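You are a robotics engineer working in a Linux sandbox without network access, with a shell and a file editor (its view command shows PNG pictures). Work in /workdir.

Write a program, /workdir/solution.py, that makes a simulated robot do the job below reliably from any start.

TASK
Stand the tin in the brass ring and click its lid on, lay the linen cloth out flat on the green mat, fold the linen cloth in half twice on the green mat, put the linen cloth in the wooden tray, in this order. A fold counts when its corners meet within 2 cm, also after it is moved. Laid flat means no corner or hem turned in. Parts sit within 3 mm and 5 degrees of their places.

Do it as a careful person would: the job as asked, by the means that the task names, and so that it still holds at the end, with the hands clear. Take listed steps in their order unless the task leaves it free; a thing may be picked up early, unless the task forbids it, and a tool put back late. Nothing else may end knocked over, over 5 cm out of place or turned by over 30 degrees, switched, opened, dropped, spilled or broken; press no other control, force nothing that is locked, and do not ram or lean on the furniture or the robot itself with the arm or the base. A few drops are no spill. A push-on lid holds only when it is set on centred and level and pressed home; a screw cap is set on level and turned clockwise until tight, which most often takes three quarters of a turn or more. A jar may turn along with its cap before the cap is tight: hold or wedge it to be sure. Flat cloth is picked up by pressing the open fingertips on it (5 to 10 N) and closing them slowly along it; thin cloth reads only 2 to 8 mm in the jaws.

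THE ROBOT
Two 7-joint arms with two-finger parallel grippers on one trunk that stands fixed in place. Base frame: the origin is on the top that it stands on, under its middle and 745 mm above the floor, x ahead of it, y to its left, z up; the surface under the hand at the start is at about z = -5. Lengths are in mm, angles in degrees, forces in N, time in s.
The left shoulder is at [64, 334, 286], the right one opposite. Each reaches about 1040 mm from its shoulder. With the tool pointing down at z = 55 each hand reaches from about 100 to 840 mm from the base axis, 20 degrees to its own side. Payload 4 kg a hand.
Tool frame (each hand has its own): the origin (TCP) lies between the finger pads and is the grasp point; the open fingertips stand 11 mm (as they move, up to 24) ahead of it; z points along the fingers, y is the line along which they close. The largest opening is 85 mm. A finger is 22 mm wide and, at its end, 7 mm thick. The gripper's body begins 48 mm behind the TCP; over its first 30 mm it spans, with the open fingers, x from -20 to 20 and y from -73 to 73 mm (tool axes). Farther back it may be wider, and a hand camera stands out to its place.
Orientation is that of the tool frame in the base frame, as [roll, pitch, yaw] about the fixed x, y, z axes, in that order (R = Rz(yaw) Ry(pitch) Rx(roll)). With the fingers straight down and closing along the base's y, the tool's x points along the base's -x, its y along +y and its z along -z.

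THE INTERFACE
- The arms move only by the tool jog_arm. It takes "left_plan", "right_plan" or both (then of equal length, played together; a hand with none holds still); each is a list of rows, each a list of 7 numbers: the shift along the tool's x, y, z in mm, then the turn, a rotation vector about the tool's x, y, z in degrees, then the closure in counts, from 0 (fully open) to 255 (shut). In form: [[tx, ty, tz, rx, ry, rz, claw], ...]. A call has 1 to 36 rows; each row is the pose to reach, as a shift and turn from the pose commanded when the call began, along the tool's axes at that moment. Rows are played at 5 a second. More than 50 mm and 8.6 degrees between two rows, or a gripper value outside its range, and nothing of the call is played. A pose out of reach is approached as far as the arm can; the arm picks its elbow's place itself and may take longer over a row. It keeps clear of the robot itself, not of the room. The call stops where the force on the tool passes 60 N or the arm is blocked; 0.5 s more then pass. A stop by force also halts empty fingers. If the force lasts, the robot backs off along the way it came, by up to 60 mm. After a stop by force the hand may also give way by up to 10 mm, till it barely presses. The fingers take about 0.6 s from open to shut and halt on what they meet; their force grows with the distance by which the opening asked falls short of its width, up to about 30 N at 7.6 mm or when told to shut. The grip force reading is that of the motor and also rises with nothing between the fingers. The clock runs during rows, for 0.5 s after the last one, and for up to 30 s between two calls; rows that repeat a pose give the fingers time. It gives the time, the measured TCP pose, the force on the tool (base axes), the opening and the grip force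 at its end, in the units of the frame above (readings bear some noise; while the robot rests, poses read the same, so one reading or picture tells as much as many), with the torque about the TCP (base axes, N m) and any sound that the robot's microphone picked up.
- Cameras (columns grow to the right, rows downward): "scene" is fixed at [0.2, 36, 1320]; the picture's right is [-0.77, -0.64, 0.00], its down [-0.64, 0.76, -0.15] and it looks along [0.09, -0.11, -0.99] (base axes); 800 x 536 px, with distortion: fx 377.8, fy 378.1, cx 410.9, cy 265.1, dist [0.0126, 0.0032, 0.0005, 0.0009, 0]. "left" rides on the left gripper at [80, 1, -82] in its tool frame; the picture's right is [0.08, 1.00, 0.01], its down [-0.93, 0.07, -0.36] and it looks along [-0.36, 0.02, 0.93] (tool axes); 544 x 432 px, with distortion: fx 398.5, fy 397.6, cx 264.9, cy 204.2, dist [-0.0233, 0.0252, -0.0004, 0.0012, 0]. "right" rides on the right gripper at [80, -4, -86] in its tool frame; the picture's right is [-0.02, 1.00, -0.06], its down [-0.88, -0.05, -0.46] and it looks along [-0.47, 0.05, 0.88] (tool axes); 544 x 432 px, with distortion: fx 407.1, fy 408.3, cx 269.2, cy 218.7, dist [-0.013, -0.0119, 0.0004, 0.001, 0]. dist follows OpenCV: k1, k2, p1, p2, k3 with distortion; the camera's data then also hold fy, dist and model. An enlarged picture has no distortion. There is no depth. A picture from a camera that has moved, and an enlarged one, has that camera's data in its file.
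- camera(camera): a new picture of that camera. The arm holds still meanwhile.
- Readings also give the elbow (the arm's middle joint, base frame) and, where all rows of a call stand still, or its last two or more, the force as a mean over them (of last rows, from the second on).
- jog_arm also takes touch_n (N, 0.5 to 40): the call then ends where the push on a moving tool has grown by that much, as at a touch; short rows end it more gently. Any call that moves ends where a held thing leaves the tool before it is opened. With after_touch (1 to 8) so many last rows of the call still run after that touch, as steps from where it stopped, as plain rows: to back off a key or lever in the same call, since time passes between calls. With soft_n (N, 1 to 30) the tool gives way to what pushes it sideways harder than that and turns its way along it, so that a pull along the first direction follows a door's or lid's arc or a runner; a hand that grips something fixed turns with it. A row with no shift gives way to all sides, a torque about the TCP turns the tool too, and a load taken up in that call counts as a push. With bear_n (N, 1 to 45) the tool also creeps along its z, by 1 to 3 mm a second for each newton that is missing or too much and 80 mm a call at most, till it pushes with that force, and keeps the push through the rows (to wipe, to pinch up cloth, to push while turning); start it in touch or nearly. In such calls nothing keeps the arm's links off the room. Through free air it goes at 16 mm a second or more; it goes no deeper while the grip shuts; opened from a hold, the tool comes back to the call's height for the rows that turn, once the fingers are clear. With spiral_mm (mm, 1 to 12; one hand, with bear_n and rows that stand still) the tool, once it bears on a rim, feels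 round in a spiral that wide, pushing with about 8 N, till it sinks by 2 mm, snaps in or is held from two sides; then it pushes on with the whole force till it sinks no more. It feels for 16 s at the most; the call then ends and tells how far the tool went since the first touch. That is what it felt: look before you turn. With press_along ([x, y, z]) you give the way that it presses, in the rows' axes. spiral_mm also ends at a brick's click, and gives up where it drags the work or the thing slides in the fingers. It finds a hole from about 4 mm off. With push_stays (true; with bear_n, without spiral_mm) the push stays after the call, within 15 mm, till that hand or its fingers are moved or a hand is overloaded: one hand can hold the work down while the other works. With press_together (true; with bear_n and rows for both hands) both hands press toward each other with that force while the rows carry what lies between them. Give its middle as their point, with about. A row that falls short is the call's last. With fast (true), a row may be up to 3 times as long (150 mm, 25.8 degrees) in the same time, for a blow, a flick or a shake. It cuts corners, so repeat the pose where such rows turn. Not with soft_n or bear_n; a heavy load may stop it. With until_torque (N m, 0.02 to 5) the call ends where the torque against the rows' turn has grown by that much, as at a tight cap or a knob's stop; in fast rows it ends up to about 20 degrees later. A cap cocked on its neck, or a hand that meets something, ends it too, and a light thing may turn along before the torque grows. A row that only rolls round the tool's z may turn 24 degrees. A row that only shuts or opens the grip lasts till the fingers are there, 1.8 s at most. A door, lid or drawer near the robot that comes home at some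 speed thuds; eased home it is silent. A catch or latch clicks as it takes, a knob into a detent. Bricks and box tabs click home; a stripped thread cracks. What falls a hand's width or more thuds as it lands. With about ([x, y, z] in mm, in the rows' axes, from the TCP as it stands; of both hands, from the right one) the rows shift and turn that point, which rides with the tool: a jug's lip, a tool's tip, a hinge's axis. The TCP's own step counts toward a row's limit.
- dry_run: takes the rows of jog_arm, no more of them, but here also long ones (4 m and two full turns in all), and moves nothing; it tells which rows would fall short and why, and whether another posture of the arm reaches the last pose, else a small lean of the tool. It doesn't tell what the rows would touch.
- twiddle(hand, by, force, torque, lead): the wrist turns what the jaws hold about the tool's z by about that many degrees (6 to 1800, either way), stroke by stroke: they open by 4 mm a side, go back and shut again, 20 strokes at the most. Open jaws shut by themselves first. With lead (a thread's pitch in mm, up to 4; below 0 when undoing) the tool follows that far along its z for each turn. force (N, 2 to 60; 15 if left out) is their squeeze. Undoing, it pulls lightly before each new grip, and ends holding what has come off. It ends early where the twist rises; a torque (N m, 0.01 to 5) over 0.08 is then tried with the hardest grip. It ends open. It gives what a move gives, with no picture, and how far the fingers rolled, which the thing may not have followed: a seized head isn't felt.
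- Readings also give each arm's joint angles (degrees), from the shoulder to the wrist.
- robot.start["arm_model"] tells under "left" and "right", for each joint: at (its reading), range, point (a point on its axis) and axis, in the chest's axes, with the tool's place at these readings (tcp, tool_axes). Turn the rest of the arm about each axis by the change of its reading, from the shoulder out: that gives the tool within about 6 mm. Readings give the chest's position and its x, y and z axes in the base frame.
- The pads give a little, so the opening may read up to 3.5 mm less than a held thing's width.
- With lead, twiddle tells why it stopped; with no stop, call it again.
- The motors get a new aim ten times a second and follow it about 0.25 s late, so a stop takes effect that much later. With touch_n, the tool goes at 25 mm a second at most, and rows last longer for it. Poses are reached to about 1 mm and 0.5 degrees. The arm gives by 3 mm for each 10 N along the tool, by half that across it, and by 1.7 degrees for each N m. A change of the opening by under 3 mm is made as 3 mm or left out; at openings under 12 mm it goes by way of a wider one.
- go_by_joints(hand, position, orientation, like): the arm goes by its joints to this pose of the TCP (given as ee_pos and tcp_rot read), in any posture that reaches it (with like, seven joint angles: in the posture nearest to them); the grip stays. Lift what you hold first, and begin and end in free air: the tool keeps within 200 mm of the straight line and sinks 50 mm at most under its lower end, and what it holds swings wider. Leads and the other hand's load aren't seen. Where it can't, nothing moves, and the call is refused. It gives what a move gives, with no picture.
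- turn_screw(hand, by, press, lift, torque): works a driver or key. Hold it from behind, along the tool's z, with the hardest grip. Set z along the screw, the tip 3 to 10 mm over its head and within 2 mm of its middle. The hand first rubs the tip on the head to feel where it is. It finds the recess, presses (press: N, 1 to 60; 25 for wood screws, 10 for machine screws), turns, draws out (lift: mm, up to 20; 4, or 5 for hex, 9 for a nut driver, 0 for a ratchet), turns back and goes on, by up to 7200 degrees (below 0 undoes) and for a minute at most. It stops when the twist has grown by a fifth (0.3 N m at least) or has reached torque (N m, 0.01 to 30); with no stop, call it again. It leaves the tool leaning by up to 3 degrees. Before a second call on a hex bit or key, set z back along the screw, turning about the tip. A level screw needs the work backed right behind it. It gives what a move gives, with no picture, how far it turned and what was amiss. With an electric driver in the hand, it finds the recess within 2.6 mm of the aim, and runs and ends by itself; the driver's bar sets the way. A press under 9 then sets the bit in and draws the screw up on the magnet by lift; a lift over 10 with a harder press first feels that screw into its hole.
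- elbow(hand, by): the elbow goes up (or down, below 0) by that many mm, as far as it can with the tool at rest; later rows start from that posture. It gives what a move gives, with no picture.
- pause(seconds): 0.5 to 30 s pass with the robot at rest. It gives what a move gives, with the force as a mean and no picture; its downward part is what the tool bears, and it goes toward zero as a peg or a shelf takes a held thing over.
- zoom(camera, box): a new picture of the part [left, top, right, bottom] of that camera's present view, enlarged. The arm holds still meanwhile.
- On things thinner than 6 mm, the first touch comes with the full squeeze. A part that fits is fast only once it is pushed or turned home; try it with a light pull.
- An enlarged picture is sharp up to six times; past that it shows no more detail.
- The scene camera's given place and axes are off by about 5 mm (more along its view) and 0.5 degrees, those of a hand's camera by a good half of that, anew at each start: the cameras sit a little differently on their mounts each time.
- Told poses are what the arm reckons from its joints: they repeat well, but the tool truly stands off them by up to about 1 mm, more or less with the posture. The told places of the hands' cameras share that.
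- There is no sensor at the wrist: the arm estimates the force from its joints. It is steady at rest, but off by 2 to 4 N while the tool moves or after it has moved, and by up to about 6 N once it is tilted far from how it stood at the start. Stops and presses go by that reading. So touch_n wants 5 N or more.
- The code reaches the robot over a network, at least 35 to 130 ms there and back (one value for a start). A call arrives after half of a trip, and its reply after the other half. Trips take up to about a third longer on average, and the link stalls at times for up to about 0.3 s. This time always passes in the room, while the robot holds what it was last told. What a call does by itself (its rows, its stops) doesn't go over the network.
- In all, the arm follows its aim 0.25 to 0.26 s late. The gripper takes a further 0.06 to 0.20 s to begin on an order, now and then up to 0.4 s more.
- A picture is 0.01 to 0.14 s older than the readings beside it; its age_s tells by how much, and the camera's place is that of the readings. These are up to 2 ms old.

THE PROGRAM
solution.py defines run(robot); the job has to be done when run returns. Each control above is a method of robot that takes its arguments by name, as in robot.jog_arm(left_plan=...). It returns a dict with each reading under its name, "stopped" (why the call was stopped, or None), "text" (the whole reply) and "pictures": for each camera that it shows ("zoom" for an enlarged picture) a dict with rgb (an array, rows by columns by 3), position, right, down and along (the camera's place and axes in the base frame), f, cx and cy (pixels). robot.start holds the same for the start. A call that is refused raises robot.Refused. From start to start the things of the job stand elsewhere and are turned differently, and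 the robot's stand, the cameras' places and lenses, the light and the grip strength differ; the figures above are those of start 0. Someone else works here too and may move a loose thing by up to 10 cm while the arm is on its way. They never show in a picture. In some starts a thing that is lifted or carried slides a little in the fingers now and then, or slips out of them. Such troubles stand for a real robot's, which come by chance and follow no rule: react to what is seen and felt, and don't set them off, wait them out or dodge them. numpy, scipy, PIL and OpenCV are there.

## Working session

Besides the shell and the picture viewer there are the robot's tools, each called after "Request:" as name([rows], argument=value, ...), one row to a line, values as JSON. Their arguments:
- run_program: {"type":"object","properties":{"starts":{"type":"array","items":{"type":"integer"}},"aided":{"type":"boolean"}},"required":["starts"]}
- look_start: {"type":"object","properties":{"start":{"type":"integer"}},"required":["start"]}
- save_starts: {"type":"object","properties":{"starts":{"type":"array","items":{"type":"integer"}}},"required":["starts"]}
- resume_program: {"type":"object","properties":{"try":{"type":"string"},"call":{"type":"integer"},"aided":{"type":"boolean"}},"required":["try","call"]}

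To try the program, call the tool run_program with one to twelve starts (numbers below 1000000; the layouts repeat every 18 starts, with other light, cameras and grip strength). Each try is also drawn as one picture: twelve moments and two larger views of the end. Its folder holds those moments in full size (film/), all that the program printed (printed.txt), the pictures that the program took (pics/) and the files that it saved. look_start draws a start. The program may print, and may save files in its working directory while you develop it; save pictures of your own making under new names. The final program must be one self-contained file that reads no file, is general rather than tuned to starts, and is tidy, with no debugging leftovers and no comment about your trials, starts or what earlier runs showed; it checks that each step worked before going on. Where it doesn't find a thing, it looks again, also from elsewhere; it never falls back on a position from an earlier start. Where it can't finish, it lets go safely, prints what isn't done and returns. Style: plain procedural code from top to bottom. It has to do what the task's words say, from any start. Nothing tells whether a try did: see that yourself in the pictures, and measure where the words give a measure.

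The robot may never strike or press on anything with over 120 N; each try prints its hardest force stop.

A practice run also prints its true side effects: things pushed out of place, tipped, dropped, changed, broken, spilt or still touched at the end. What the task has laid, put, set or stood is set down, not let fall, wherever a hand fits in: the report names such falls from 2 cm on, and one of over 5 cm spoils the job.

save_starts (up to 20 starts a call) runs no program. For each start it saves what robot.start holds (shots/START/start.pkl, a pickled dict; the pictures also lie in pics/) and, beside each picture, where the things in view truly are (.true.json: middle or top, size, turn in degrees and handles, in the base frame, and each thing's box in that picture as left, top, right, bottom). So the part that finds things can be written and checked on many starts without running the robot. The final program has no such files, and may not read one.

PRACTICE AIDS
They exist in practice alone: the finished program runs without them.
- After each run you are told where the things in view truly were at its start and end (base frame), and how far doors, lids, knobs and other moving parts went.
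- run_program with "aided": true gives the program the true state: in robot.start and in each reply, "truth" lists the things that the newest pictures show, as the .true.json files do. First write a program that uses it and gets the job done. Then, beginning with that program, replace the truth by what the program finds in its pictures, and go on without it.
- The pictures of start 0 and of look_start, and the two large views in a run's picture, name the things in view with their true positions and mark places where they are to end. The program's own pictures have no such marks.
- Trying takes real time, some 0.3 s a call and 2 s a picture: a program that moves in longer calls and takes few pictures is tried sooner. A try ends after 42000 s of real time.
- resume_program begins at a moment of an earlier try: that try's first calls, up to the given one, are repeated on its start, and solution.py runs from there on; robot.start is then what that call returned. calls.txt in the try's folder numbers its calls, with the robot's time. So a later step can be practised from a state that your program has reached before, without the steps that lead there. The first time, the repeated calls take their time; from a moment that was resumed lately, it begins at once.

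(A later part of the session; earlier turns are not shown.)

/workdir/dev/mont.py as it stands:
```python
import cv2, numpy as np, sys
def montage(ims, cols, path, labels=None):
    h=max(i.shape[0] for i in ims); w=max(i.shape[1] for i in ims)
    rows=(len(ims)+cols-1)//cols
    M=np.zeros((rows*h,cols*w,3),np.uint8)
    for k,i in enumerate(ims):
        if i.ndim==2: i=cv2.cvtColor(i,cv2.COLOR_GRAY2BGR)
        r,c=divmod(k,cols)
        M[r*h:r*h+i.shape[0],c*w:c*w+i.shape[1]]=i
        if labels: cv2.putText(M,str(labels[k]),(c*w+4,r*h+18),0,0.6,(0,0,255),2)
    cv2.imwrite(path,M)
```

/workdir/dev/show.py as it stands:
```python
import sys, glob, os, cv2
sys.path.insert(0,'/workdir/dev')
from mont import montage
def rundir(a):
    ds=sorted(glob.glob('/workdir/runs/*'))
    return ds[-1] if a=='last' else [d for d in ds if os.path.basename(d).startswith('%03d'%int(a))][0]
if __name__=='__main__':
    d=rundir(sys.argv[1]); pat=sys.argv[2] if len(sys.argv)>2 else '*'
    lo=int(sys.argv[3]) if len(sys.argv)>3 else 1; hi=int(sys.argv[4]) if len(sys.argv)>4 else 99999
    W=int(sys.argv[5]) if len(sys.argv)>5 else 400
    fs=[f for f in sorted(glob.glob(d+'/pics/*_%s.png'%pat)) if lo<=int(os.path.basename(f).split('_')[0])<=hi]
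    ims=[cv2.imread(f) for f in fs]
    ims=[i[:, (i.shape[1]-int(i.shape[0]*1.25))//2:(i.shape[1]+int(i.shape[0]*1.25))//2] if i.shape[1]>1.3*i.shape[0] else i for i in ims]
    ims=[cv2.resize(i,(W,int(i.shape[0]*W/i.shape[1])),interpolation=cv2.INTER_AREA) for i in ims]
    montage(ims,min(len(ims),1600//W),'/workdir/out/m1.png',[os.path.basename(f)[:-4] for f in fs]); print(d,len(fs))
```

```bash
cd /workdir; d=$(ls -d runs/* | tail -1); grep -v "stopped in row" $d/log.txt | sed 's/ J \[.*//' | cut -c1-200; python3 dev/show.py last left 1 9999 266
```

```text
  cloth  [[305, -368, -2], [527, -151, -5], [375, 66, -5], [101, -105, -5]] top 24.0 open 0.85 {}
[ 304.19715152 -367.46638733] [0.0140148  0.99990179]
[ 99.50908289 -99.22283293] [ 0.97843648 -0.20654793]
down l t 91.2 rt 9 [128.7, -105.7, 19.0, -12.0, 0.1, -0.3, 153.0] F [-0.5, 0.1, 4.7] w 33.7 0.0
bear l t 92.2 rt 11 [128.7, -106.0, 18.9, -11.9, 0.1, -0.3, 153.0] F [-0.9, 0.7, 8.0] w 34.0 0.3
w24 l t 94.0 rt 15 [128.9, -106.2, 19.7, -11.9, 0.2, -0.4, 183.0] F [-1.1, 0.9, 7.9] w 23.7 0.9
w12 l t 95.5 rt 19 [128.7, -106.0, 20.1, -11.8, 0.0, -0.4, 219.0] F [-0.3, -0.4, 8.8] w 11.8 0.8
w0 l t 106.4 rt 41 [129.2, -106.5, 19.7, -11.7, -0.2, -0.4, 255.0] F [-0.2, 0.2, 7.4] w 0.0 16.2
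  cloth  [[289, -367, -3], [519, -145, -5], [362, 73, -5], [99, -103, -5]] top 20.0 open 0.84 {}
lift l t 107.7 rt 45 [128.7, -105.7, 42.3, -11.8, -0.3, -0.3, 255.0] F [-0.1, 1.0, 1.2] w 0.0 16.9
  cloth  [[289, -367, -3], [519, -145, -5], [362, 72, -5], [95, -108, -5]] top 20.0 open 0.85 {}
down l t 126.5 rt 62 [304.7, -322.8, 18.0, 179.6, 0.2, -0.1, 123.0] F [-0.6, 0.9, 1.8] w 44.0 0.9
bear l t 127.6 rt 64 [305.3, -323.4, 17.5, 179.6, 0.2, -0.2, 123.0] F [-1.3, 1.3, 6.3] w 44.4 0.8
w32 l t 129.3 rt 69 [305.6, -324.6, 18.9, 179.1, 0.1, -0.2, 159.0] F [-1.1, 0.4, 8.9] w 31.8 1.0
w16 l t 130.9 rt 73 [305.3, -323.9, 20.0, 179.6, 0.1, -0.4, 207.0] F [0.1, -2.6, 8.4] w 15.9 0.6
w0 l t 132.6 rt 78 [305.4, -324.0, 19.9, 179.6, 0.2, -0.0, 255.0] F [-0.7, 0.9, 8.8] w 1.5 28.2
  cloth  [[300, -348, -2], [512, -143, -5], [363, 69, -5], [94, -115, -5]] top 12.0 open 0.85 {}
lift l t 133.8 rt 82 [305.1, -322.2, 39.4, 179.6, 0.2, 0.3, 255.0] F [-0.5, -1.1, 1.0] w 1.5 28.5
  cloth  [[297, -369, -2], [512, -143, -5], [363, 69, -5], [94, -115, -5]] top 10.0 open 0.86 {}
down l t 152.4 rt 102 [140.4, -108.3, 18.2, -12.0, -0.1, -0.2, 135.0] F [-2.7, -0.9, 2.4] w 39.6 0.0
bear l t 153.4 rt 104 [140.4, -108.6, 18.0, -12.1, -0.1, -0.1, 135.0] F [-2.9, 0.7, 7.6] w 40.0 1.0
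w28 l t 155.5 rt 109 [140.4, -108.9, 19.6, -12.0, -0.4, -0.0, 171.0] F [-2.4, -0.1, 7.1] w 28.1 0.8
w14 l t 157.5 rt 114 [140.6, -108.8, 20.1, -11.9, -0.2, -0.4, 213.0] F [-1.7, 0.0, 8.1] w 13.7 1.5
w0 l t 159.5 rt 121 [140.4, -108.9, 20.0, -11.9, -0.3, -0.1, 255.0] F [-1.5, 0.3, 8.3] w 1.9 31.5
  cloth  [[279, -370, -1], [504, -137, -5], [343, 72, -5], [96, -112, -5]] top 19.0 open 0.83 {}
lift l t 160.7 rt 125 [140.0, -107.6, 41.4, -11.9, -0.3, 0.1, 255.0] F [-1.2, -0.9, 1.0] w 1.9 31.9
  cloth  [[273, -366, -1], [502, -136, -5], [341, 71, -5], [90, -107, -5]] top 17.0 open 0.84 {}
/workdir/runs/007_start14 18
```

View /workdir/out/m1.png

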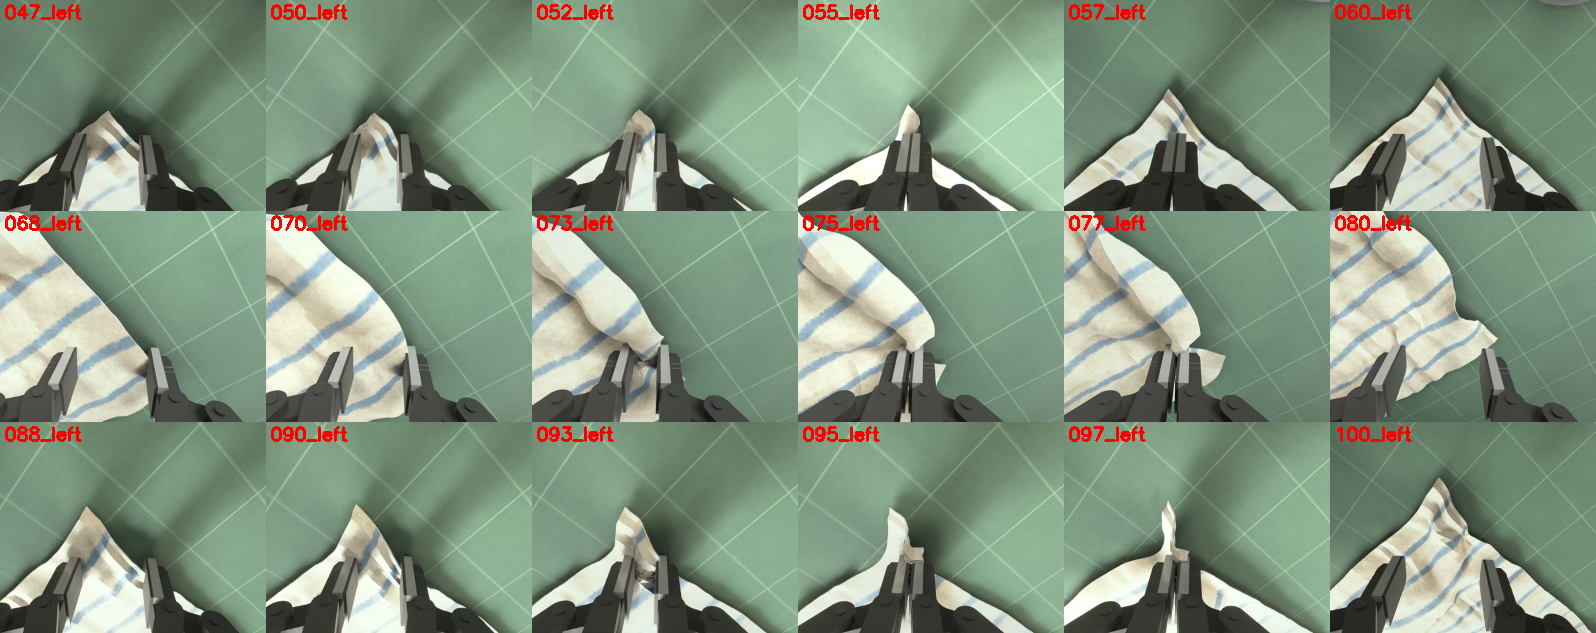

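```bash
cd /workdir; ls; ls dev runs | head -120; wc -l dev/*.py
```

```text
dev
out
pics
runs
shots
solution.py
start0
dev:
aid.py
base.py
cl.py
e1.py
e2.py
e3.py
e4.py
e5.py
e6.py
geo.py
mont.py
multi.py
show.py
snaps.py
t1.py
t2.py
vis.py

runs:
002_start0
003_start0
004_start0
004_start10
004_start12
004_start4
005_start1
005_start10
005_start12
005_start13
005_start14
005_start16
005_start2
005_start3
005_start5
005_start6
005_start7
005_start8
006_start0
006_start1
006_start10
006_start11
006_start12
006_start14
006_start16
006_start3
006_start4
006_start5
006_start7
006_start9
007_start14
   28 dev/aid.py
  245 dev/base.py
  151 dev/cl.py
   21 dev/e1.py
   20 dev/e2.py
   29 dev/e3.py
   22 dev/e4.py
   16 dev/e5.py
   23 dev/e6.py
   20 dev/geo.py
   11 dev/mont.py
   12 dev/multi.py
   15 dev/show.py
   27 dev/snaps.py
   10 dev/t1.py
   37 dev/t2.py
  109 dev/vis.py
  796 total
```

```bash
cd /workdir; cat dev/base.py
```

```text
import numpy as np, cv2, time, json, pickle
from scipy.spatial.transform import Rotation as Rot
from scipy import ndimage as ndi

S = {}
HANDS = ('left', 'right')
FOOT = {'left': np.array([60., 330.]), 'right': np.array([60., -330.])}

def unit(v):
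    v = np.asarray(v, float); return v / (np.linalg.norm(v) + 1e-12)
def ang(v): return float(np.degrees(np.arctan2(v[1], v[0])))
def dirv(a): return np.array([np.cos(np.radians(a)), np.sin(np.radians(a))])
def wrap(a, p=360.): return (a + p / 2) % p - p / 2

def tool_axes(q):
    """q: x y z yaw leanx leany claw; lean = the way that the fingers point off the vertical (degrees)"""
    return (Rot.from_rotvec([q[5], -q[4], 0], degrees=True) * Rot.from_euler('z', q[3], degrees=True)).as_matrix() @ np.diag([-1., 1., -1.])

def note(r):
    S['last'] = r
    return r

def mid_yaw(h, xy):
    return ang(np.asarray(xy[:2]) - FOOT[h]) + 180

def pose(h):
    r = S['last']
    p = np.array(r[h + '_ee_pos'], float); R = Rot.from_euler('xyz', r[h + '_tcp_rot'], degrees=True).as_matrix()
    z = R[:, 2]
    lean = unit(z[:2]) * np.degrees(np.arctan2(np.hypot(z[0], z[1]), -z[2]))
    U = Rot.from_rotvec([lean[1], -lean[0], 0], degrees=True).as_matrix().T @ R
    yaw = ang(-U[:, 0])
    q7 = r[h + '_joint angles'][6]
    ref = mid_yaw(h, p - 300 * z) - (q7 if h == 'left' else -q7)
    return np.array([*p, ref + wrap(yaw - ref), *lean, S['claw'][h]])

def play(paths, **kw):
    n = max(len(p) for p in paths.values())
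    i = 0
    while i < n:
        args = {}
        for h, path in paths.items():
            q0 = pose(h); R0 = tool_axes(q0)
            rows = []
            for k in range(i, min(n, i + 36)):
                q = path[min(k, len(path) - 1)]
                rows.append([*map(float, R0.T @ (q[:3] - q0[:3])), *map(float, Rot.from_matrix(R0.T @ tool_axes(q)).as_rotvec(degrees=True)), float(np.clip(q[6], 0, 255))])
            S['claw'][h] = q[6]
            args[h + '_plan'] = rows
        r = note(S['robot'].jog_arm(**args, **kw))
        extra = {k: v for k, v in r.items() if not k.startswith(('left_', 'right_', 'chest')) and k not in ('text', 'clock', 'truth', 'pictures') and v and 'joints allow' not in k}
        if extra: print('   ', str(extra)[:160])
        if r['stopped']:
            return r
        i += 36
    return r

def at(q, xy=None, z=None, yaw=None, lean=None, claw=None, dz=0):
    q = (pose(q) if isinstance(q, str) else q).copy()
    if xy is not None: q[:2] = np.asarray(xy)[:2]
    if z is not None: q[2] = z
    if yaw is not None: q[3] = yaw
    if lean is not None: q[4:6] = lean
    if claw is not None: q[6] = claw
    q[2] += dz
    return q

def move(targets, step=40, turn=7.0, hold=0, n=1, **kw):
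    targets = {h: (t if isinstance(t, list) else [t]) for h, t in targets.items()}
    cur = {h: pose(h) for h in targets}
    paths = {h: [] for h in targets}
    for k in range(max(map(len, targets.values()))):
        nxt = {h: t[min(k, len(t) - 1)] for h, t in targets.items()}
        m = n
        for h in targets:
            d = nxt[h] - cur[h]
            m = max(m, int(np.ceil(np.linalg.norm(d[:3]) / step)), int(np.ceil((abs(d[3]) + np.linalg.norm(d[4:6])) / turn)))
        for h in targets:
            paths[h] += [cur[h] + (nxt[h] - cur[h]) * (i + 1) / m for i in range(m)]
        cur = nxt
    return play({h: p + [p[-1]] * hold for h, p in paths.items()}, **kw)

def claw(w): return float(np.clip((85 - w) * 3, 0, 255))

def truth(name, r=None, key='centre'):
    r = r or S['last']
    for t in r.get('truth', []):
        if t['name'] == name and key in t:
            return t

def init(robot):
    S['robot'] = robot
    r = note(robot.start if 'left_width' in robot.start else robot.pause(seconds=.5))
    S['claw'] = {h: (255 if r[h + '_grip_force'] > 10 else claw(r[h + '_width'])) for h in HANDS}
    S['t0'] = time.time()

def brief(tag, h, r=None):
    r = r or S['last']
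    print(tag, h[0], 't', r['clock'], 'rt %.0f' % (time.time() - S['t0']), pose(h).round(1).tolist(), 'F', r[h + '_ft_force'], 'w', r[h + '_width'], r[h + '_grip_force'], 'J', np.round(r[h + '_joint angles']).astype(int).tolist())

def cloth(tag=''):
    c = truth('linen cloth')
    if c:
        print('  cloth', tag, np.array(c['own_corners']).astype(int).tolist(), 'top', c['top_z'], 'open', c['lies_open'], {k: v for k, v in c.items() if k not in ('own_corners', 'top_z', 'lies_open', 'name', 'centre', 'corners', 'box')})
        return np.array(c['own_corners'])

def project(pic, P):
    P=np.asarray(P,float); d=P-np.asarray(pic['position'])
    z=d@np.asarray(pic['along']); x=d@np.asarray(pic['right'])/z; y=d@np.asarray(pic['down'])/z
    if pic.get('dist') is not None:
        k1,k2,p1,p2,k3=pic['dist']; r=np.minimum(x*x+y*y,3)
        g=1+k1*r+k2*r*r+k3*r**3
        x,y=x*g+2*p1*x*y+p2*(r+2*x*x), y*g+p1*(r+2*y*y)+2*p2*x*y
    u=pic['cx']+pic['f']*x; v=pic['cy']+pic.get('fy',pic['f'])*y
    return np.stack([np.where(z>1,u,-1e4),np.where(z>1,v,-1e4)],-1)

def top_view(c, rad=260, z=0):
    if 'scene' not in S: S['scene'] = S['robot'].camera(camera='scene')['pictures']['scene']
    uv = project(S['scene'], [[c[0] + rad * np.cos(a), c[1] + rad * np.sin(a), z] for a in np.arange(0, 6.28, .3)])
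    H, W = S['scene']['rgb'].shape[:2]
    lo = np.maximum(uv.min(0), 0); hi = np.minimum(uv.max(0), [W, H])
    r = S['robot'].zoom(camera='scene', box=[int(lo[0]), int(lo[1]), int(hi[0]), int(hi[1])])
    if 'truth' in r: S['last']['truth'] = r['truth']
    return r['pictures']['zoom']

def near_yaw(h, xy, yaw, period=180., ref=None):
    mid = mid_yaw(h, xy); ref = pose(h)[3] if ref is None else ref
    c = [yaw + k * period for k in range(-8, 9) if abs(yaw + k * period - mid) < 160]
    return min(c, key=lambda a: abs(a - ref))

import builtins
_log = open('log.txt', 'a')
def print(*a):
    builtins.print(*a, file=_log, flush=True)

def swing(h, a, b):
    """way points from a to b round the arm's foot"""
    ra, rb = a[:2] - FOOT[h], b[:2] - FOOT[h]
    turn = wrap(ang(rb) - ang(ra))
    n = int(abs(turn) // 25) + 1
    out = []
    for t in np.arange(1, n + 1) / n:
        q = a + (b - a) * t
        q[:2] = FOOT[h] + dirv(ang(ra) + turn * t) * (np.linalg.norm(ra) * (1 - t) + np.linalg.norm(rb) * t)
        out.append(q)
    return out

def dense(start, points, step=40, turn=7.5):
    out = []
    for q in points:
        d = q - start
        m = max(1, int(np.ceil(np.linalg.norm(d[:3]) / step)), int(np.ceil((abs(d[3]) + np.linalg.norm(d[4:6])) / turn)))
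        out += [start + d * (i + 1) / m for i in range(m)]
        start = q
    return out

def travel(goals, clear=110):
    paths = {}
    for h, b in goals.items():
        a = pose(h); top = S['z0'] + clear
        pts = [at(a, z=top)] if a[2] < top - 5 else []
        pts += swing(h, pts[-1] if pts else a, at(b, z=max(top, b[2])))
        if b[2] < top: pts.append(b)
        paths[h] = dense(a, pts, 70, 18)
    return play(paths, fast=True)

def mount(h):
    if 'mount' + h not in S:
        pic = S['robot'].camera(camera=h)['pictures'][h]
        q = pose(h); R = tool_axes(q)
        m = dict(pic); m['position'] = R.T @ (pic['position'] - q[:3])
        for k in ('right', 'down', 'along'): m[k] = R.T @ pic[k]
        S['mount' + h] = m
    return S['mount' + h]

def view_pose(h, xy, height, yaw):
    m = mount(h)
    ray = unit(np.array([0, 0, 290.]) - m['position'])
    q = np.array([0, 0, 0, yaw, 0, 0, 0.])
    d = tool_axes(q) @ ray
    q[4:6] = -unit(d[:2]) * np.degrees(np.arccos(-d[2]))
    q[:3] = np.array([xy[0], xy[1], S['z0'] + height]) - tool_axes(q) @ m['position']
    return q

def snap(h, tag='', pic=None):
    if pic is None:
        r = S['robot'].camera(camera=h); pic = r['pictures'][h]
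        if 'truth' in r: S['last']['truth'] = r['truth']
    S['n'] = S.get('n', 0) + 1
    pickle.dump(dict(pic=pic, cam=h, tag=tag, last={k: v for k, v in S['last'].items() if k != 'pictures'}, S={k: v for k, v in S.items() if k in ('u', 'v', 'front', 'end', 'z0')}), open('snap%02d.pkl' % S['n'], 'wb'))
    return pic

def wrist(q): return q[:3] - 309.5 * tool_axes(q)[:, 2]

def posture(h, q):
    """joint angles with the elbow straight up, or None"""
    w = wrist(q) - [*FOOT[h], 286]; R = tool_axes(q)
    d = np.linalg.norm(w); a, b = 421., 314.5
    if not a - b < d < a + b: return None
    az = ang(w)
    j4 = 180 - np.degrees(np.arccos((a * a + b * b - d * d) / (2 * a * b)))
    j2 = np.degrees(np.arctan2(np.hypot(w[0], w[1]), w[2]) - np.arccos((a * a + d * d - b * b) / (2 * a * d)))
    M = Rot.from_euler('ZY', [az, j2 + j4], degrees=True).inv() * Rot.from_matrix(R @ np.diag([-1, -1, 1]))
    j5, j6, j7 = M.as_euler('ZYZ', degrees=True)
    s = -1 if h == 'left' else 1
    return np.array([s * az, j2, 0, j4, -s * j5, j6, -s * j7])

def in_reach(h, q, spare=15):
    j = posture(h, q)
    return j is not None and 12 < j[3] < 142 and 8 < j[5] < 113 and abs(j[6]) < 175 - spare and abs(j[4]) < 150

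def jump(h, q):
    if pose(h)[2] < S['z0'] + 130: move({h: at(h, z=S['z0'] + 140)})
    try:
        r = note(S['robot'].go_by_joints(hand=h, position=[float(x) for x in q[:3]], orientation=[float(x) for x in Rot.from_matrix(tool_axes(q)).as_euler('xyz', degrees=True)], like=[float(x) for x in posture(h, q)]))
        if r['stopped']: print('   jump', r['stopped'])
    except S['robot'].Refused as e:
        print('   refused', e); travel({h: q})

def eased(path, start, n=5):
    a = np.array([start] * (n - 1) + list(path) + [path[-1]] * (n - 1))
    return [a[i:i + n].mean(0) for i in range(len(a) - n + 1)]

def together(targets, step=40, turn=7.0):
    cur = {h: pose(h) for h in targets}
    paths = {h: [] for h in targets}
    for k in range(max(map(len, targets.values()))):
        nxt = {h: t[min(k, len(t) - 1)] for h, t in targets.items()}
        m = max(len(dense(cur[h], [nxt[h]], step, turn)) for h in targets)
        for h in targets:
            paths[h] += [cur[h] + (nxt[h] - cur[h]) * (i + 1) / m for i in range(m)]
        cur = nxt
    return paths

def carry(targets, step=40, turn=7.0, **kw):
    return play({h: eased(p, pose(h)) for h, p in together(targets, step, turn).items()}, **kw)

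def view_pose(h, xy, height, yaw):
    m = mount(h)
    ray = unit(m['along'] - .12 * m['down'])
    q = np.array([0, 0, 0, yaw, 0, 0, 0.])
    d = tool_axes(q) @ ray
    q[4:6] = -unit(d[:2]) * np.degrees(np.arccos(-d[2]))
    q[:3] = np.array([xy[0], xy[1], S['z0'] + height]) - tool_axes(q) @ m['position']
    return q
```

```bash
cd /workdir; cat dev/vis.py dev/aid.py
```

```text
MAP_LOW, MAP_SIZE = np.array([-100., -700.]), (900, 1100)
GRID = np.stack(np.meshgrid(np.arange(MAP_SIZE[0]), np.arange(MAP_SIZE[1])), -1) + MAP_LOW

def on_plane(pic, P, z):
    P = np.asarray(P, float); c = np.asarray(pic['position'])
    return (c + (P - c) * ((c[2] - z) / np.maximum(c[2] - P[..., 2], 20))[..., None])[..., :2]

def plan_view(pic, z):
    coarse = GRID[2::5, 2::5]
    uv = project(pic, np.dstack([coarse, np.full(coarse.shape[:2], z)])).astype(np.float32)
    uv = cv2.resize(uv, MAP_SIZE, interpolation=cv2.INTER_LINEAR)
    rows, cols = pic['rgb'].shape[:2]
    seen = (uv[..., 0] > 1) & (uv[..., 0] < cols - 2) & (uv[..., 1] > 1) & (uv[..., 1] < rows - 2)
    return cv2.remap(np.float32(pic['rgb']), uv, None, cv2.INTER_LINEAR), seen

def fill(mask, pts, value):
    cv2.fillConvexPoly(mask, cv2.convexHull(np.int32(np.round(np.clip(np.asarray(pts) - MAP_LOW, -9000, 9000)))), value)

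def circle(c, r, z):
    return [[*(np.asarray(c[:2]) + r * dirv(a)), z] for a in range(0, 360, 20)]

def disc(r): return cv2.getStructuringElement(cv2.MORPH_ELLIPSE, (2 * r + 1, 2 * r + 1))

def open_mat(pic, hand):
    m = np.zeros(MAP_SIZE[::-1], np.uint8); z0 = S['z0']
    fill(m, S['mat'], 1)
    fill(m, on_plane(pic, [[*p, z0 + dz] for p in S['tray'] for dz in (0, 26)], z0), 0)
    fill(m, on_plane(pic, circle([0, 0], 58, z0) + circle([-60, 0], 58, z0) + circle([10, 0], 62, z0 + 90) + circle([-30, 0], 40, 350), z0), 0)
    for h in HANDS:
        fill(m, on_plane(pic, circle(FOOT[h], 76, z0) + circle(FOOT[h], 62, 330), z0), 0)
    if hand:
        q = pose(hand); R = tool_axes(q)
        for s in (-1, 1):
            fill(m, on_plane(pic, [q[:3] + R @ [x, s * y, z] for x in (-15, 15) for y in (39, 66) for z in (-50, 14)], z0), 0)
    return cv2.erode(m, disc(4)) > 0

def tints(rgb, blur):
    L = np.log(cv2.GaussianBlur(np.float32(rgb), (0, 0), blur) + 8)
    return L[..., 1] - .65 * L[..., 0] - .35 * L[..., 2], L[..., 2] - L[..., 0]

def outline(mask):
    c = max(cv2.findContours(np.uint8(mask), cv2.RETR_EXTERNAL, cv2.CHAIN_APPROX_NONE)[0], key=len)[:, 0].astype(float)
    if cv2.contourArea(np.float32(c), True) < 0: c = c[::-1]
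    c = ndi.gaussian_filter1d(c, 1.2, axis=0, mode='wrap')
    c = np.vstack([c, c[:1]])
    s = np.r_[0, np.cumsum(np.linalg.norm(np.diff(c, axis=0), axis=1))]
    t = np.arange(0, s[-1], 1.)
    return np.c_[np.interp(t, s, c[:, 0]), np.interp(t, s, c[:, 1])] + MAP_LOW

def line_fit(pts):
    c = pts.mean(0); _, sv, vt = np.linalg.svd(pts - c, full_matrices=False)
    d = vt[0] * np.sign(vt[0] @ (pts[-1] - pts[0]) + 1e-9)
    return c, d, sv[1] / np.sqrt(len(pts))

def cross(a, b): return a[..., 0] * b[..., 1] - a[..., 1] * b[..., 0]

def find_cloth(pic, hand):
    rgb, seen = plan_view(pic, S['z0'] + 2)
    free = seen & open_mat(pic, hand)
    green, blue = tints(rgb, 1.0)
    if free.sum() < 5000: return None
    g = green[free]; hi = np.percentile(g, 90)
    g = np.clip(g, hi - .45, hi); cut = hi - .12
    for _ in range(8):
        if not (g < cut).any(): return None
        cut = (np.median(g[g < cut]) + np.median(g[g >= cut])) / 2
    m = cv2.morphologyEx(np.uint8(free & (green < cut)), cv2.MORPH_OPEN, disc(2))
    n, lab, st, _ = cv2.connectedComponentsWithStats(cv2.erode(m, disc(7)))
    if n < 2: return None
    core = np.uint8(lab == 1 + np.argmax(st[1:, 4]))
    if core.sum() < 3000: return None
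    n, lab = cv2.connectedComponents(m & cv2.dilate(core, disc(30)))
    mask = ndi.binary_fill_holes(lab == np.median(lab[core > 0]))
    edge = outline(mask)
    ij = np.int32(np.round(edge - MAP_LOW))
    cut_off = cv2.erode(np.uint8(free), disc(3))[ij[:, 1], ij[:, 0]] == 0
    inner = cv2.erode(np.uint8(mask), disc(4)) > 0
    b = cv2.GaussianBlur(blue, (0, 0), 1.0)
    grad = (cv2.Sobel(b, cv2.CV_32F, 1, 0) + 1j * cv2.Sobel(b, cv2.CV_32F, 0, 1)) * inner
    cl = dict(rgb=rgb, mask=mask, edge=edge, cut_off=cut_off, area=float(mask.sum()), middle=GRID[mask].mean(0), stripes=-grad ** 2, blue=blue)
    cl['tips'] = find_tips(cl)
    return cl

def stripe_way(cl, p, r):
    i, j = np.int32(np.round(p - MAP_LOW)); w = np.s_[max(j - r, 0):j + r + 1, max(i - r, 0):i + r + 1]
    s = cl['stripes'][w][np.linalg.norm(GRID[w] - p, axis=-1) < r]
    return np.degrees(np.angle(s.sum())) / 2, abs(s.sum()) / (np.abs(s).sum() + 1e-9)

def find_tips(cl):
    e = cl['edge']; n = len(e)
    a, b = np.roll(e, 3, 0) - np.roll(e, 16, 0), np.roll(e, -16, 0) - np.roll(e, -3, 0)
    bend = np.degrees(np.arctan2(cross(a, b), (a * b).sum(1)))
    a, b = e - np.roll(e, 9, 0), np.roll(e, -9, 0) - e
    sharp = np.degrees(np.arctan2(cross(a, b), (a * b).sum(1)))
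    tips = []
    for i in np.flatnonzero((sharp == ndi.maximum_filter1d(sharp, 25, mode='wrap')) & (bend > 35)):
        (c1, d1, r1), (c2, d2, r2) = [line_fit(e[(i + s * np.arange(4, 34)) % n]) for s in (1, -1)]
        opening = np.degrees(np.arctan2(cross(d1, d2), d1 @ d2)) % 360
        if opening > 300: opening = 0
        inward = dirv(ang(d1) + opening / 2)
        way, sure = stripe_way(cl, e[i] + inward * 12, 30)
        skew = max(abs(wrap(ang(d) - way, 90)) for d in (d1, d2))
        point = c1 + d1 * cross(c2 - c1, d2) / (cross(d1, d2) + 1e-9)
        blunt = np.linalg.norm(point - e[i])
        cost = ((opening - 90) / 18) ** 2 + (skew / 14) ** 2 + (max(r1, r2) / 1.3) ** 2 + (max(blunt - 2, 0) / 2.5) ** 2 + ((1 - sure) / .35) ** 2
        cut = cl['cut_off'][(i + np.arange(-8, 9)) % n].any()
        tips.append(dict(i=i, at=point if blunt < 5 else e[i], inward=inward, opening=opening, skew=skew, rough=max(r1, r2), blunt=blunt, sure=sure,
                         cut=cut, corner=0. if cut else float(np.exp(-cost / 2)), hand=int(abs(wrap(ang(d1) - way, 180)) < 45)))
    return tips
def frame():
    S['last']['truth'] = S['robot'].camera(camera='scene')['truth'] + S['robot'].camera(camera='right')['truth'] + S['robot'].camera(camera='left')['truth']
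    m = truth('green mat', key='top'); t = truth('wooden tray')
    u = dirv(m['yaw']); v = dirv(m['yaw'] - 90)
    S['u'], S['v'] = u, v
    S['front'] = np.dot(m['top'][:2], v) + 340
    box = cv2.boxPoints((tuple(t['centre'][:2]), tuple(t['size'][:2]), t['yaw']))
    S['end'] = (box @ u).max()
    S['z0'] = m['top'][2]; S['tray'] = box; S['mat'] = cv2.boxPoints((tuple(m['top'][:2]), tuple(m['size']), m['yaw']))
    S['bay'] = truth('wooden tray', key='top')
    print('frame', m['yaw'], S['front'], S['end'])
def W(a, b): return S['u'] * a + S['v'] * b

def tip(w): return float(np.interp(w, [0, 20, 35, 50, 70, 85], [24.3, 24.1, 23, 21, 16.5, 11]))


def park(h):
    xy = {'left': [450, 330], 'right': [430, -560]}[h]
    q = pose(h); m = mid_yaw(h, xy)
    return at(h, xy, 200, np.clip(q[3], m - 100, m + 100), lean=[0, 0])

def restore(path):
    d = pickle.load(open(path, 'rb')); st = int(path.split('start')[1].split('/')[0])
    S.update(d['S'])
    T = sum([json.load(open(f'/workdir/shots/{st}/pics/000_{c}.true.json'))['things'] for c in ('scene', 'left', 'right')], [])
    m = [t for t in T if t['name'] == 'green mat'][0]; t = T[0]
    S['mat'] = cv2.boxPoints((tuple(m['top'][:2]), tuple(m['size']), m['yaw'])); S['tray'] = cv2.boxPoints((tuple(t['centre'][:2]), tuple(t['size'][:2]), t['yaw']))
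    S['mid'] = W(max(S['end'] + 200, -330), S['front'] - 170)
```

```bash
cd /workdir; cat dev/cl.py dev/e5.py dev/e6.py
```

```text
def tip_pose(xy, z, yaw, lean, w):
    """pose with the fingertips at xy, z over the mat"""
    q = np.array([0, 0, 0, yaw, *lean, claw(w)], float)
    R = tool_axes(q)
    q[:3] = np.array([xy[0], xy[1], S['z0'] + z + 11 * abs(R[2, 0]) + (w / 2 + 7) * abs(R[2, 1])]) - R[:, 2] * tip(w)
    return q

def hand_clear(h, q):
    R = tool_axes(q)
    for p, r in (([0, 0, -60], 50), ([0, 35, -60], 30), ([0, -35, -60], 30), ([85, 0, -90], 32), ([55, 0, -160], 50), ([0, 0, -250], 50)):
        c = q[:3] + R @ p
        if np.linalg.norm(c[:2] - [15, 0]) < r + 58 or any(np.linalg.norm(c[:2] - f) < r + 62 for f in FOOT.values()): return False
    return True

def hold_pose(h, xy, z, yaw):
    for lean in range(0, 36, 2):
        q = tip_pose(xy, z, yaw, unit(FOOT[h] - xy) * lean, 0)
        j = posture(h, q)
        if j is not None and j[3] < 141: return q
    return tip_pose(xy, z, yaw, [0, 0], 0)

def pinch_poses(h, xy, yaw, w):
    out = []
    for k in range(-3, 4):
        y = yaw + 180 * k
        if abs(y - mid_yaw(h, xy)) > 160: continue
        side = dirv(y) * np.sign(dirv(y) @ (FOOT[h] - xy))
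        for lean in range(0, 26, 2):
            q = tip_pose(xy, 0, y, side * lean, w)
            if in_reach(h, q):
                if hand_clear(h, q): out.append(q)
                break
    return out

def seg_dist(p, a, b):
    return np.linalg.norm(p - a - (b - a) * np.clip((p - a) @ (b - a) / ((b - a) @ (b - a)), 0, 1))

def arms_apart(ql, qr):
    w = {'left': wrist(ql)[:2], 'right': wrist(qr)[:2]}
    arm = min(seg_dist(FOOT['left'] + (w['left'] - FOOT['left']) * t, FOOT['right'], w['right']) for t in np.linspace(.3, 1, 15))
    balls = [[(q[:3] + tool_axes(q) @ p, r) for p, r in (([0, 30, -60], 40), ([0, -30, -60], 40), ([85, 0, -90], 32), ([55, 0, -160], 50), ([0, 0, -200], 50))] for q in (ql, qr)]
    return arm > 135 and min(np.linalg.norm(a - b) - r - s for a, r in balls[0] for b, s in balls[1]) > 25

def pinch(goals, n=6, press=2.0):
    z0 = S['z0']
    order = sorted(goals, key=lambda h: h != 'right')
    for h in order: jump(h, at(goals[h], z=z0 + 130))
    move({h: [at(q, dz=40), at(q, dz=20), at(q, dz=7)] for h, q in goals.items()}, step=25)
    for h in goals:
        move({h: at(goals[h], dz=-7)}, step=2, touch_n=5); brief('down', h)
    paths = {}
    for h, q in goals.items():
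        w = 85 - q[6] / 3
        paths[h] = [at(h, dz=tip(x) - tip(w) - press, claw=claw(x)) for x in [w, w, *np.linspace(w, 0, n + 1)[1:], 0]]
    play(paths)
    for h in goals: brief('pinch', h)

def hem_profile(cl):
    e = cl['edge']; ij = np.int32(np.round(e - MAP_LOW))
    s = cl['stripes']; f = lambda a: cv2.GaussianBlur(np.float32(a), (0, 0), 10)[ij[:, 1], ij[:, 0]]
    way = f(s.real) + 1j * f(s.imag)
    t = np.roll(e, -10, 0) - np.roll(e, 10, 0)
    skew = wrap(np.degrees(np.arctan2(t[:, 1], t[:, 0]) - np.angle(way) / 2), 90)
    return np.exp(-(skew / 12) ** 2 / 2)

def grip_options(h, t, mode):
    out = []
    depth = 30 if t['opening'] > 60 else 24
    for turn in (0, 90, 45, -45):
        for q in pinch_poses(h, t['at'] + t['inward'] * depth, ang(t['inward']) + mode + turn, 34):
            out.append((.15 * (turn != 0) + np.linalg.norm(q[4:6]) / 100, q))
    return out

def choose_pair(cl, mode, before=None):
    hem = hem_profile(cl); n = len(hem); best = []
    tips = [t for t in cl['tips'] if not t['cut']]
    for a in tips:
        for b in tips:
            d = np.linalg.norm(a['at'] - b['at'])
            if d < 170: continue
            i, m = (a['i'], (b['i'] - a['i']) % n) if (b['i'] - a['i']) % n < n / 2 else (b['i'], (a['i'] - b['i']) % n)
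            quality = hem[(i + np.arange(m)) % n].mean() * np.clip((d / m - .8) / .15, 0, 1)
            score = min(d, 320) / 300 * (.5 + 1.5 * quality) + .7 * (a['corner'] + b['corner']) - max(d - 350, 0) / 60
            if before is not None and all(np.linalg.norm(before - t['at'], axis=1).min() < 60 for t in (a, b)): score -= 1.2
            best.append((score, a, b, quality))
    top = None
    for score, a, b, quality in sorted(best, key=lambda x: -x[0]):
        if top and score < top[0]: break
        turn = wrap(ang(S['u']) - ang(a['at'] - b['at']))
        for h, t in (('left', a), ('right', b)):
            if h not in t: t[h] = grip_options(h, t, mode)
        for cl_, ql in a['left']:
            for cr, qr in b['right']:
                s = score - cl_ - cr - abs(turn) / 400 - (abs(ql[3] + turn - 120) + abs(qr[3] + turn - 190)) / 3000
                if (top is None or s > top[0]) and -15 < ql[3] + turn < 255 and 50 < qr[3] + turn < 320 and arms_apart(ql, qr):
                    top = (s, ql, qr, turn, a, b, quality)
    return top

def tip_xy(q): return (q[:3] + tool_axes(q)[:, 2] * 24)[:2]

def pair_pose(mid, axis, span, z, yaws):
    return {h: hold_pose(h, mid + s * dirv(axis) * span / 2, z, yaws[h] + axis) for h, s in zip(HANDS, (1, -1))}

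def seq(poses): return {h: [p[h] for p in poses] for h in HANDS}

def look_cloth(tag='free'):
    if np.linalg.norm(pose('left')[:2] - park('left')[:2]) > 50: travel({'left': park('left'), 'right': at('right', z=max(pose('right')[2], 140), claw=0)})
    jump('right', view_pose('right', S['mid'], 560, ang(-S['v']) % 360))
    if S['claw']['right'] > 0: move({'right': at('right', claw=0)})
    pic = snap('right', tag); cloth(tag)
    return find_cloth(pic, 'right')

def spread(cl, mode, before):
    u, v, F, z0 = S['u'], S['v'], S['front'], S['z0']
    top = choose_pair(cl, mode, before)
    if top is None:
        print('no pair'); return drag_one(cl, mode)
    s, ql, qr, turn, a, b, quality = top
    print('pair %.2f' % s, a['at'].round(), b['at'].round(), 'c %.2f %.2f q %.2f turn %.0f' % (a['corner'], b['corner'], quality, turn))
    pinch({'left': ql, 'right': qr})
    pl, pr = tip_xy(ql), tip_xy(qr); axis = ang(u) - turn; span = np.linalg.norm(pl - pr); mid = (pl + pr) / 2
    yaws = {'left': ql[3] - axis, 'right': qr[3] - axis}
    uc = S['mid'] @ u; air = W(uc, F - 200)
    carry(seq([pair_pose(mid, axis, span - 6, 40, yaws), pair_pose(mid, axis, span - 10, 150, yaws)] + [pair_pose(mid + (air - mid) * t, axis + turn * t, span - 10, 150 + 190 * min(1, 1.5 * t), yaws) for t in np.linspace(0, 1, 7)[1:]]))
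    for h in HANDS: brief('up', h)
    axis += turn
    if min(S['last'][h + '_width'] for h in HANDS) > .4:
        move(pair_pose(air, axis, min(span + 160, 420), 340, yaws), step=2.4, touch_n=5)
        for h in HANDS: brief('taut', h)
        print('span', round(span), end := round(np.linalg.norm(tip_xy(pose('left')) - tip_xy(pose('right'))))); cloth('taut')
        span = end - 8
    carry(seq([pair_pose(W(uc, F - b), axis, span, z, yaws) for b, z in ((200, 339), (320, 335), (310, 300), (90, 50), (45, 22))]), step=30)
    for h in HANDS: brief('laid', h)
    cloth('laid')
    move({h: at(h, claw=claw(40)) for h in HANDS}, n=3, hold=1)
    return np.array([tip_xy(pose(h)) for h in HANDS])

def drag_out(h):
    u, v, F, z0 = S['u'], S['v'], S['front'], S['z0']
    a, b = W(S['mid'] @ u + 270, F - 140), W(S['mid'] @ u - 150, F - 160)
    q = pose(h); top = at(q, z=z0 + 420)
    yaw = np.clip(q[3], 140, 300) if h == 'right' else np.clip(q[3], 0, 240)
    carry({h: [at(q, dz=60), top] + swing(h, top, at(top, a, yaw=yaw, lean=[0, 0]))}, 45)
    carry({h: [at(h, b + u * 60, z=70), at(h, b, z=z0 + 40)]}, step=35); brief('dragged', h)
    move({h: at(h, claw=claw(50))})

def drag_one(cl, mode):
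    opts = [(t['corner'] + np.linalg.norm(t['at'] - cl['middle']) / 200 - c - .3 * (h == 'left'), h, q) for t in cl['tips'] if not t['cut'] for h in HANDS for c, q in grip_options(h, t, mode)]
    s, h, q = max(opts, key=lambda x: x[0])
    if h == 'left': travel({'right': park('right')})
    pinch({h: q}); drag_out(h)
def run(robot):
    import os
    st = int(os.getcwd().split('start')[-1]); mode = 90 * (st % 2)
    init(robot); frame()
    C = cloth(); z0 = S['z0']; cen = np.array(truth('linen cloth')['centre'])
    u, v, F, E = S['u'], S['v'], S['front'], S['end']
    S['mid'] = W(max(E + 200, -330), F - 170)
    jump('left', park('left')); brief('park', 'left'); print(posture('left', pose('left')).round())
    g = C[1, :2] + unit(cen[:2] - C[1, :2]) * 25
    pinch({'right': tip_pose(g, 0, near_yaw('right', g, ang(cen[:2] - g) + mode, ref=180), [0, 0], 44)}); print(posture('right', pose('right')).round())
    drag_out('right')
    before = None
    for i in range(5):
        cl = look_cloth()
        before = spread(cl, mode, before)
    look_cloth(); brief('end', 'right')
def trial(h, g, yaw, w, force, steps):
    q = pinch_poses(h, g, yaw, w); q = min(q, key=lambda q: abs(wrap(q[3] - yaw)))
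    jump(h, at(q, z=125)); move({h: [at(q, dz=30), at(q, dz=6)]}, step=25)
    move({h: at(q, dz=-7)}, step=2, touch_n=5); brief('down', h)
    move({h: at(h)}, n=2, bear_n=force); brief('bear', h)
    S['robot'].camera(camera=h)
    for x in steps:
        move({h: at(h, claw=claw(x))}, n=2, hold=1, bear_n=force); brief('w%d' % x, h)
        S['robot'].camera(camera=h)
    cloth()
    move({h: at(h, dz=25)}, step=10); brief('lift', h); S['robot'].camera(camera=h)
    move({h: [at(h, dz=-20), at(h, dz=-20, claw=claw(50))]}, step=10, n=3, hold=1); move({h: at(h, dz=50)}); S['robot'].camera(camera=h); cloth()

def run(robot):
    init(robot); restore('/workdir/runs/006_start14/snap02.pkl')
    cl = find_cloth(snap('right'), 'right'); C = cloth()
    T = sorted(cl['tips'], key=lambda t: -t['corner'])[:2]
    for t in T: print(t['at'], t['inward'])
    T.sort(key=lambda t: t['at'][1])
    travel({'right': park('right')})
    t = T[1]; trial('left', t['at'] + t['inward'] * 30, ang(t['inward']), 34, 8, (24, 12, 0))
    t = T[0]; trial('left', t['at'] + t['inward'] * 45, ang(t['inward']) + 90, 44, 8, (32, 16, 0))
    t = T[1]; trial('left', t['at'] + t['inward'] * 42, ang(t['inward']), 40, 8, (28, 14, 0))
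```

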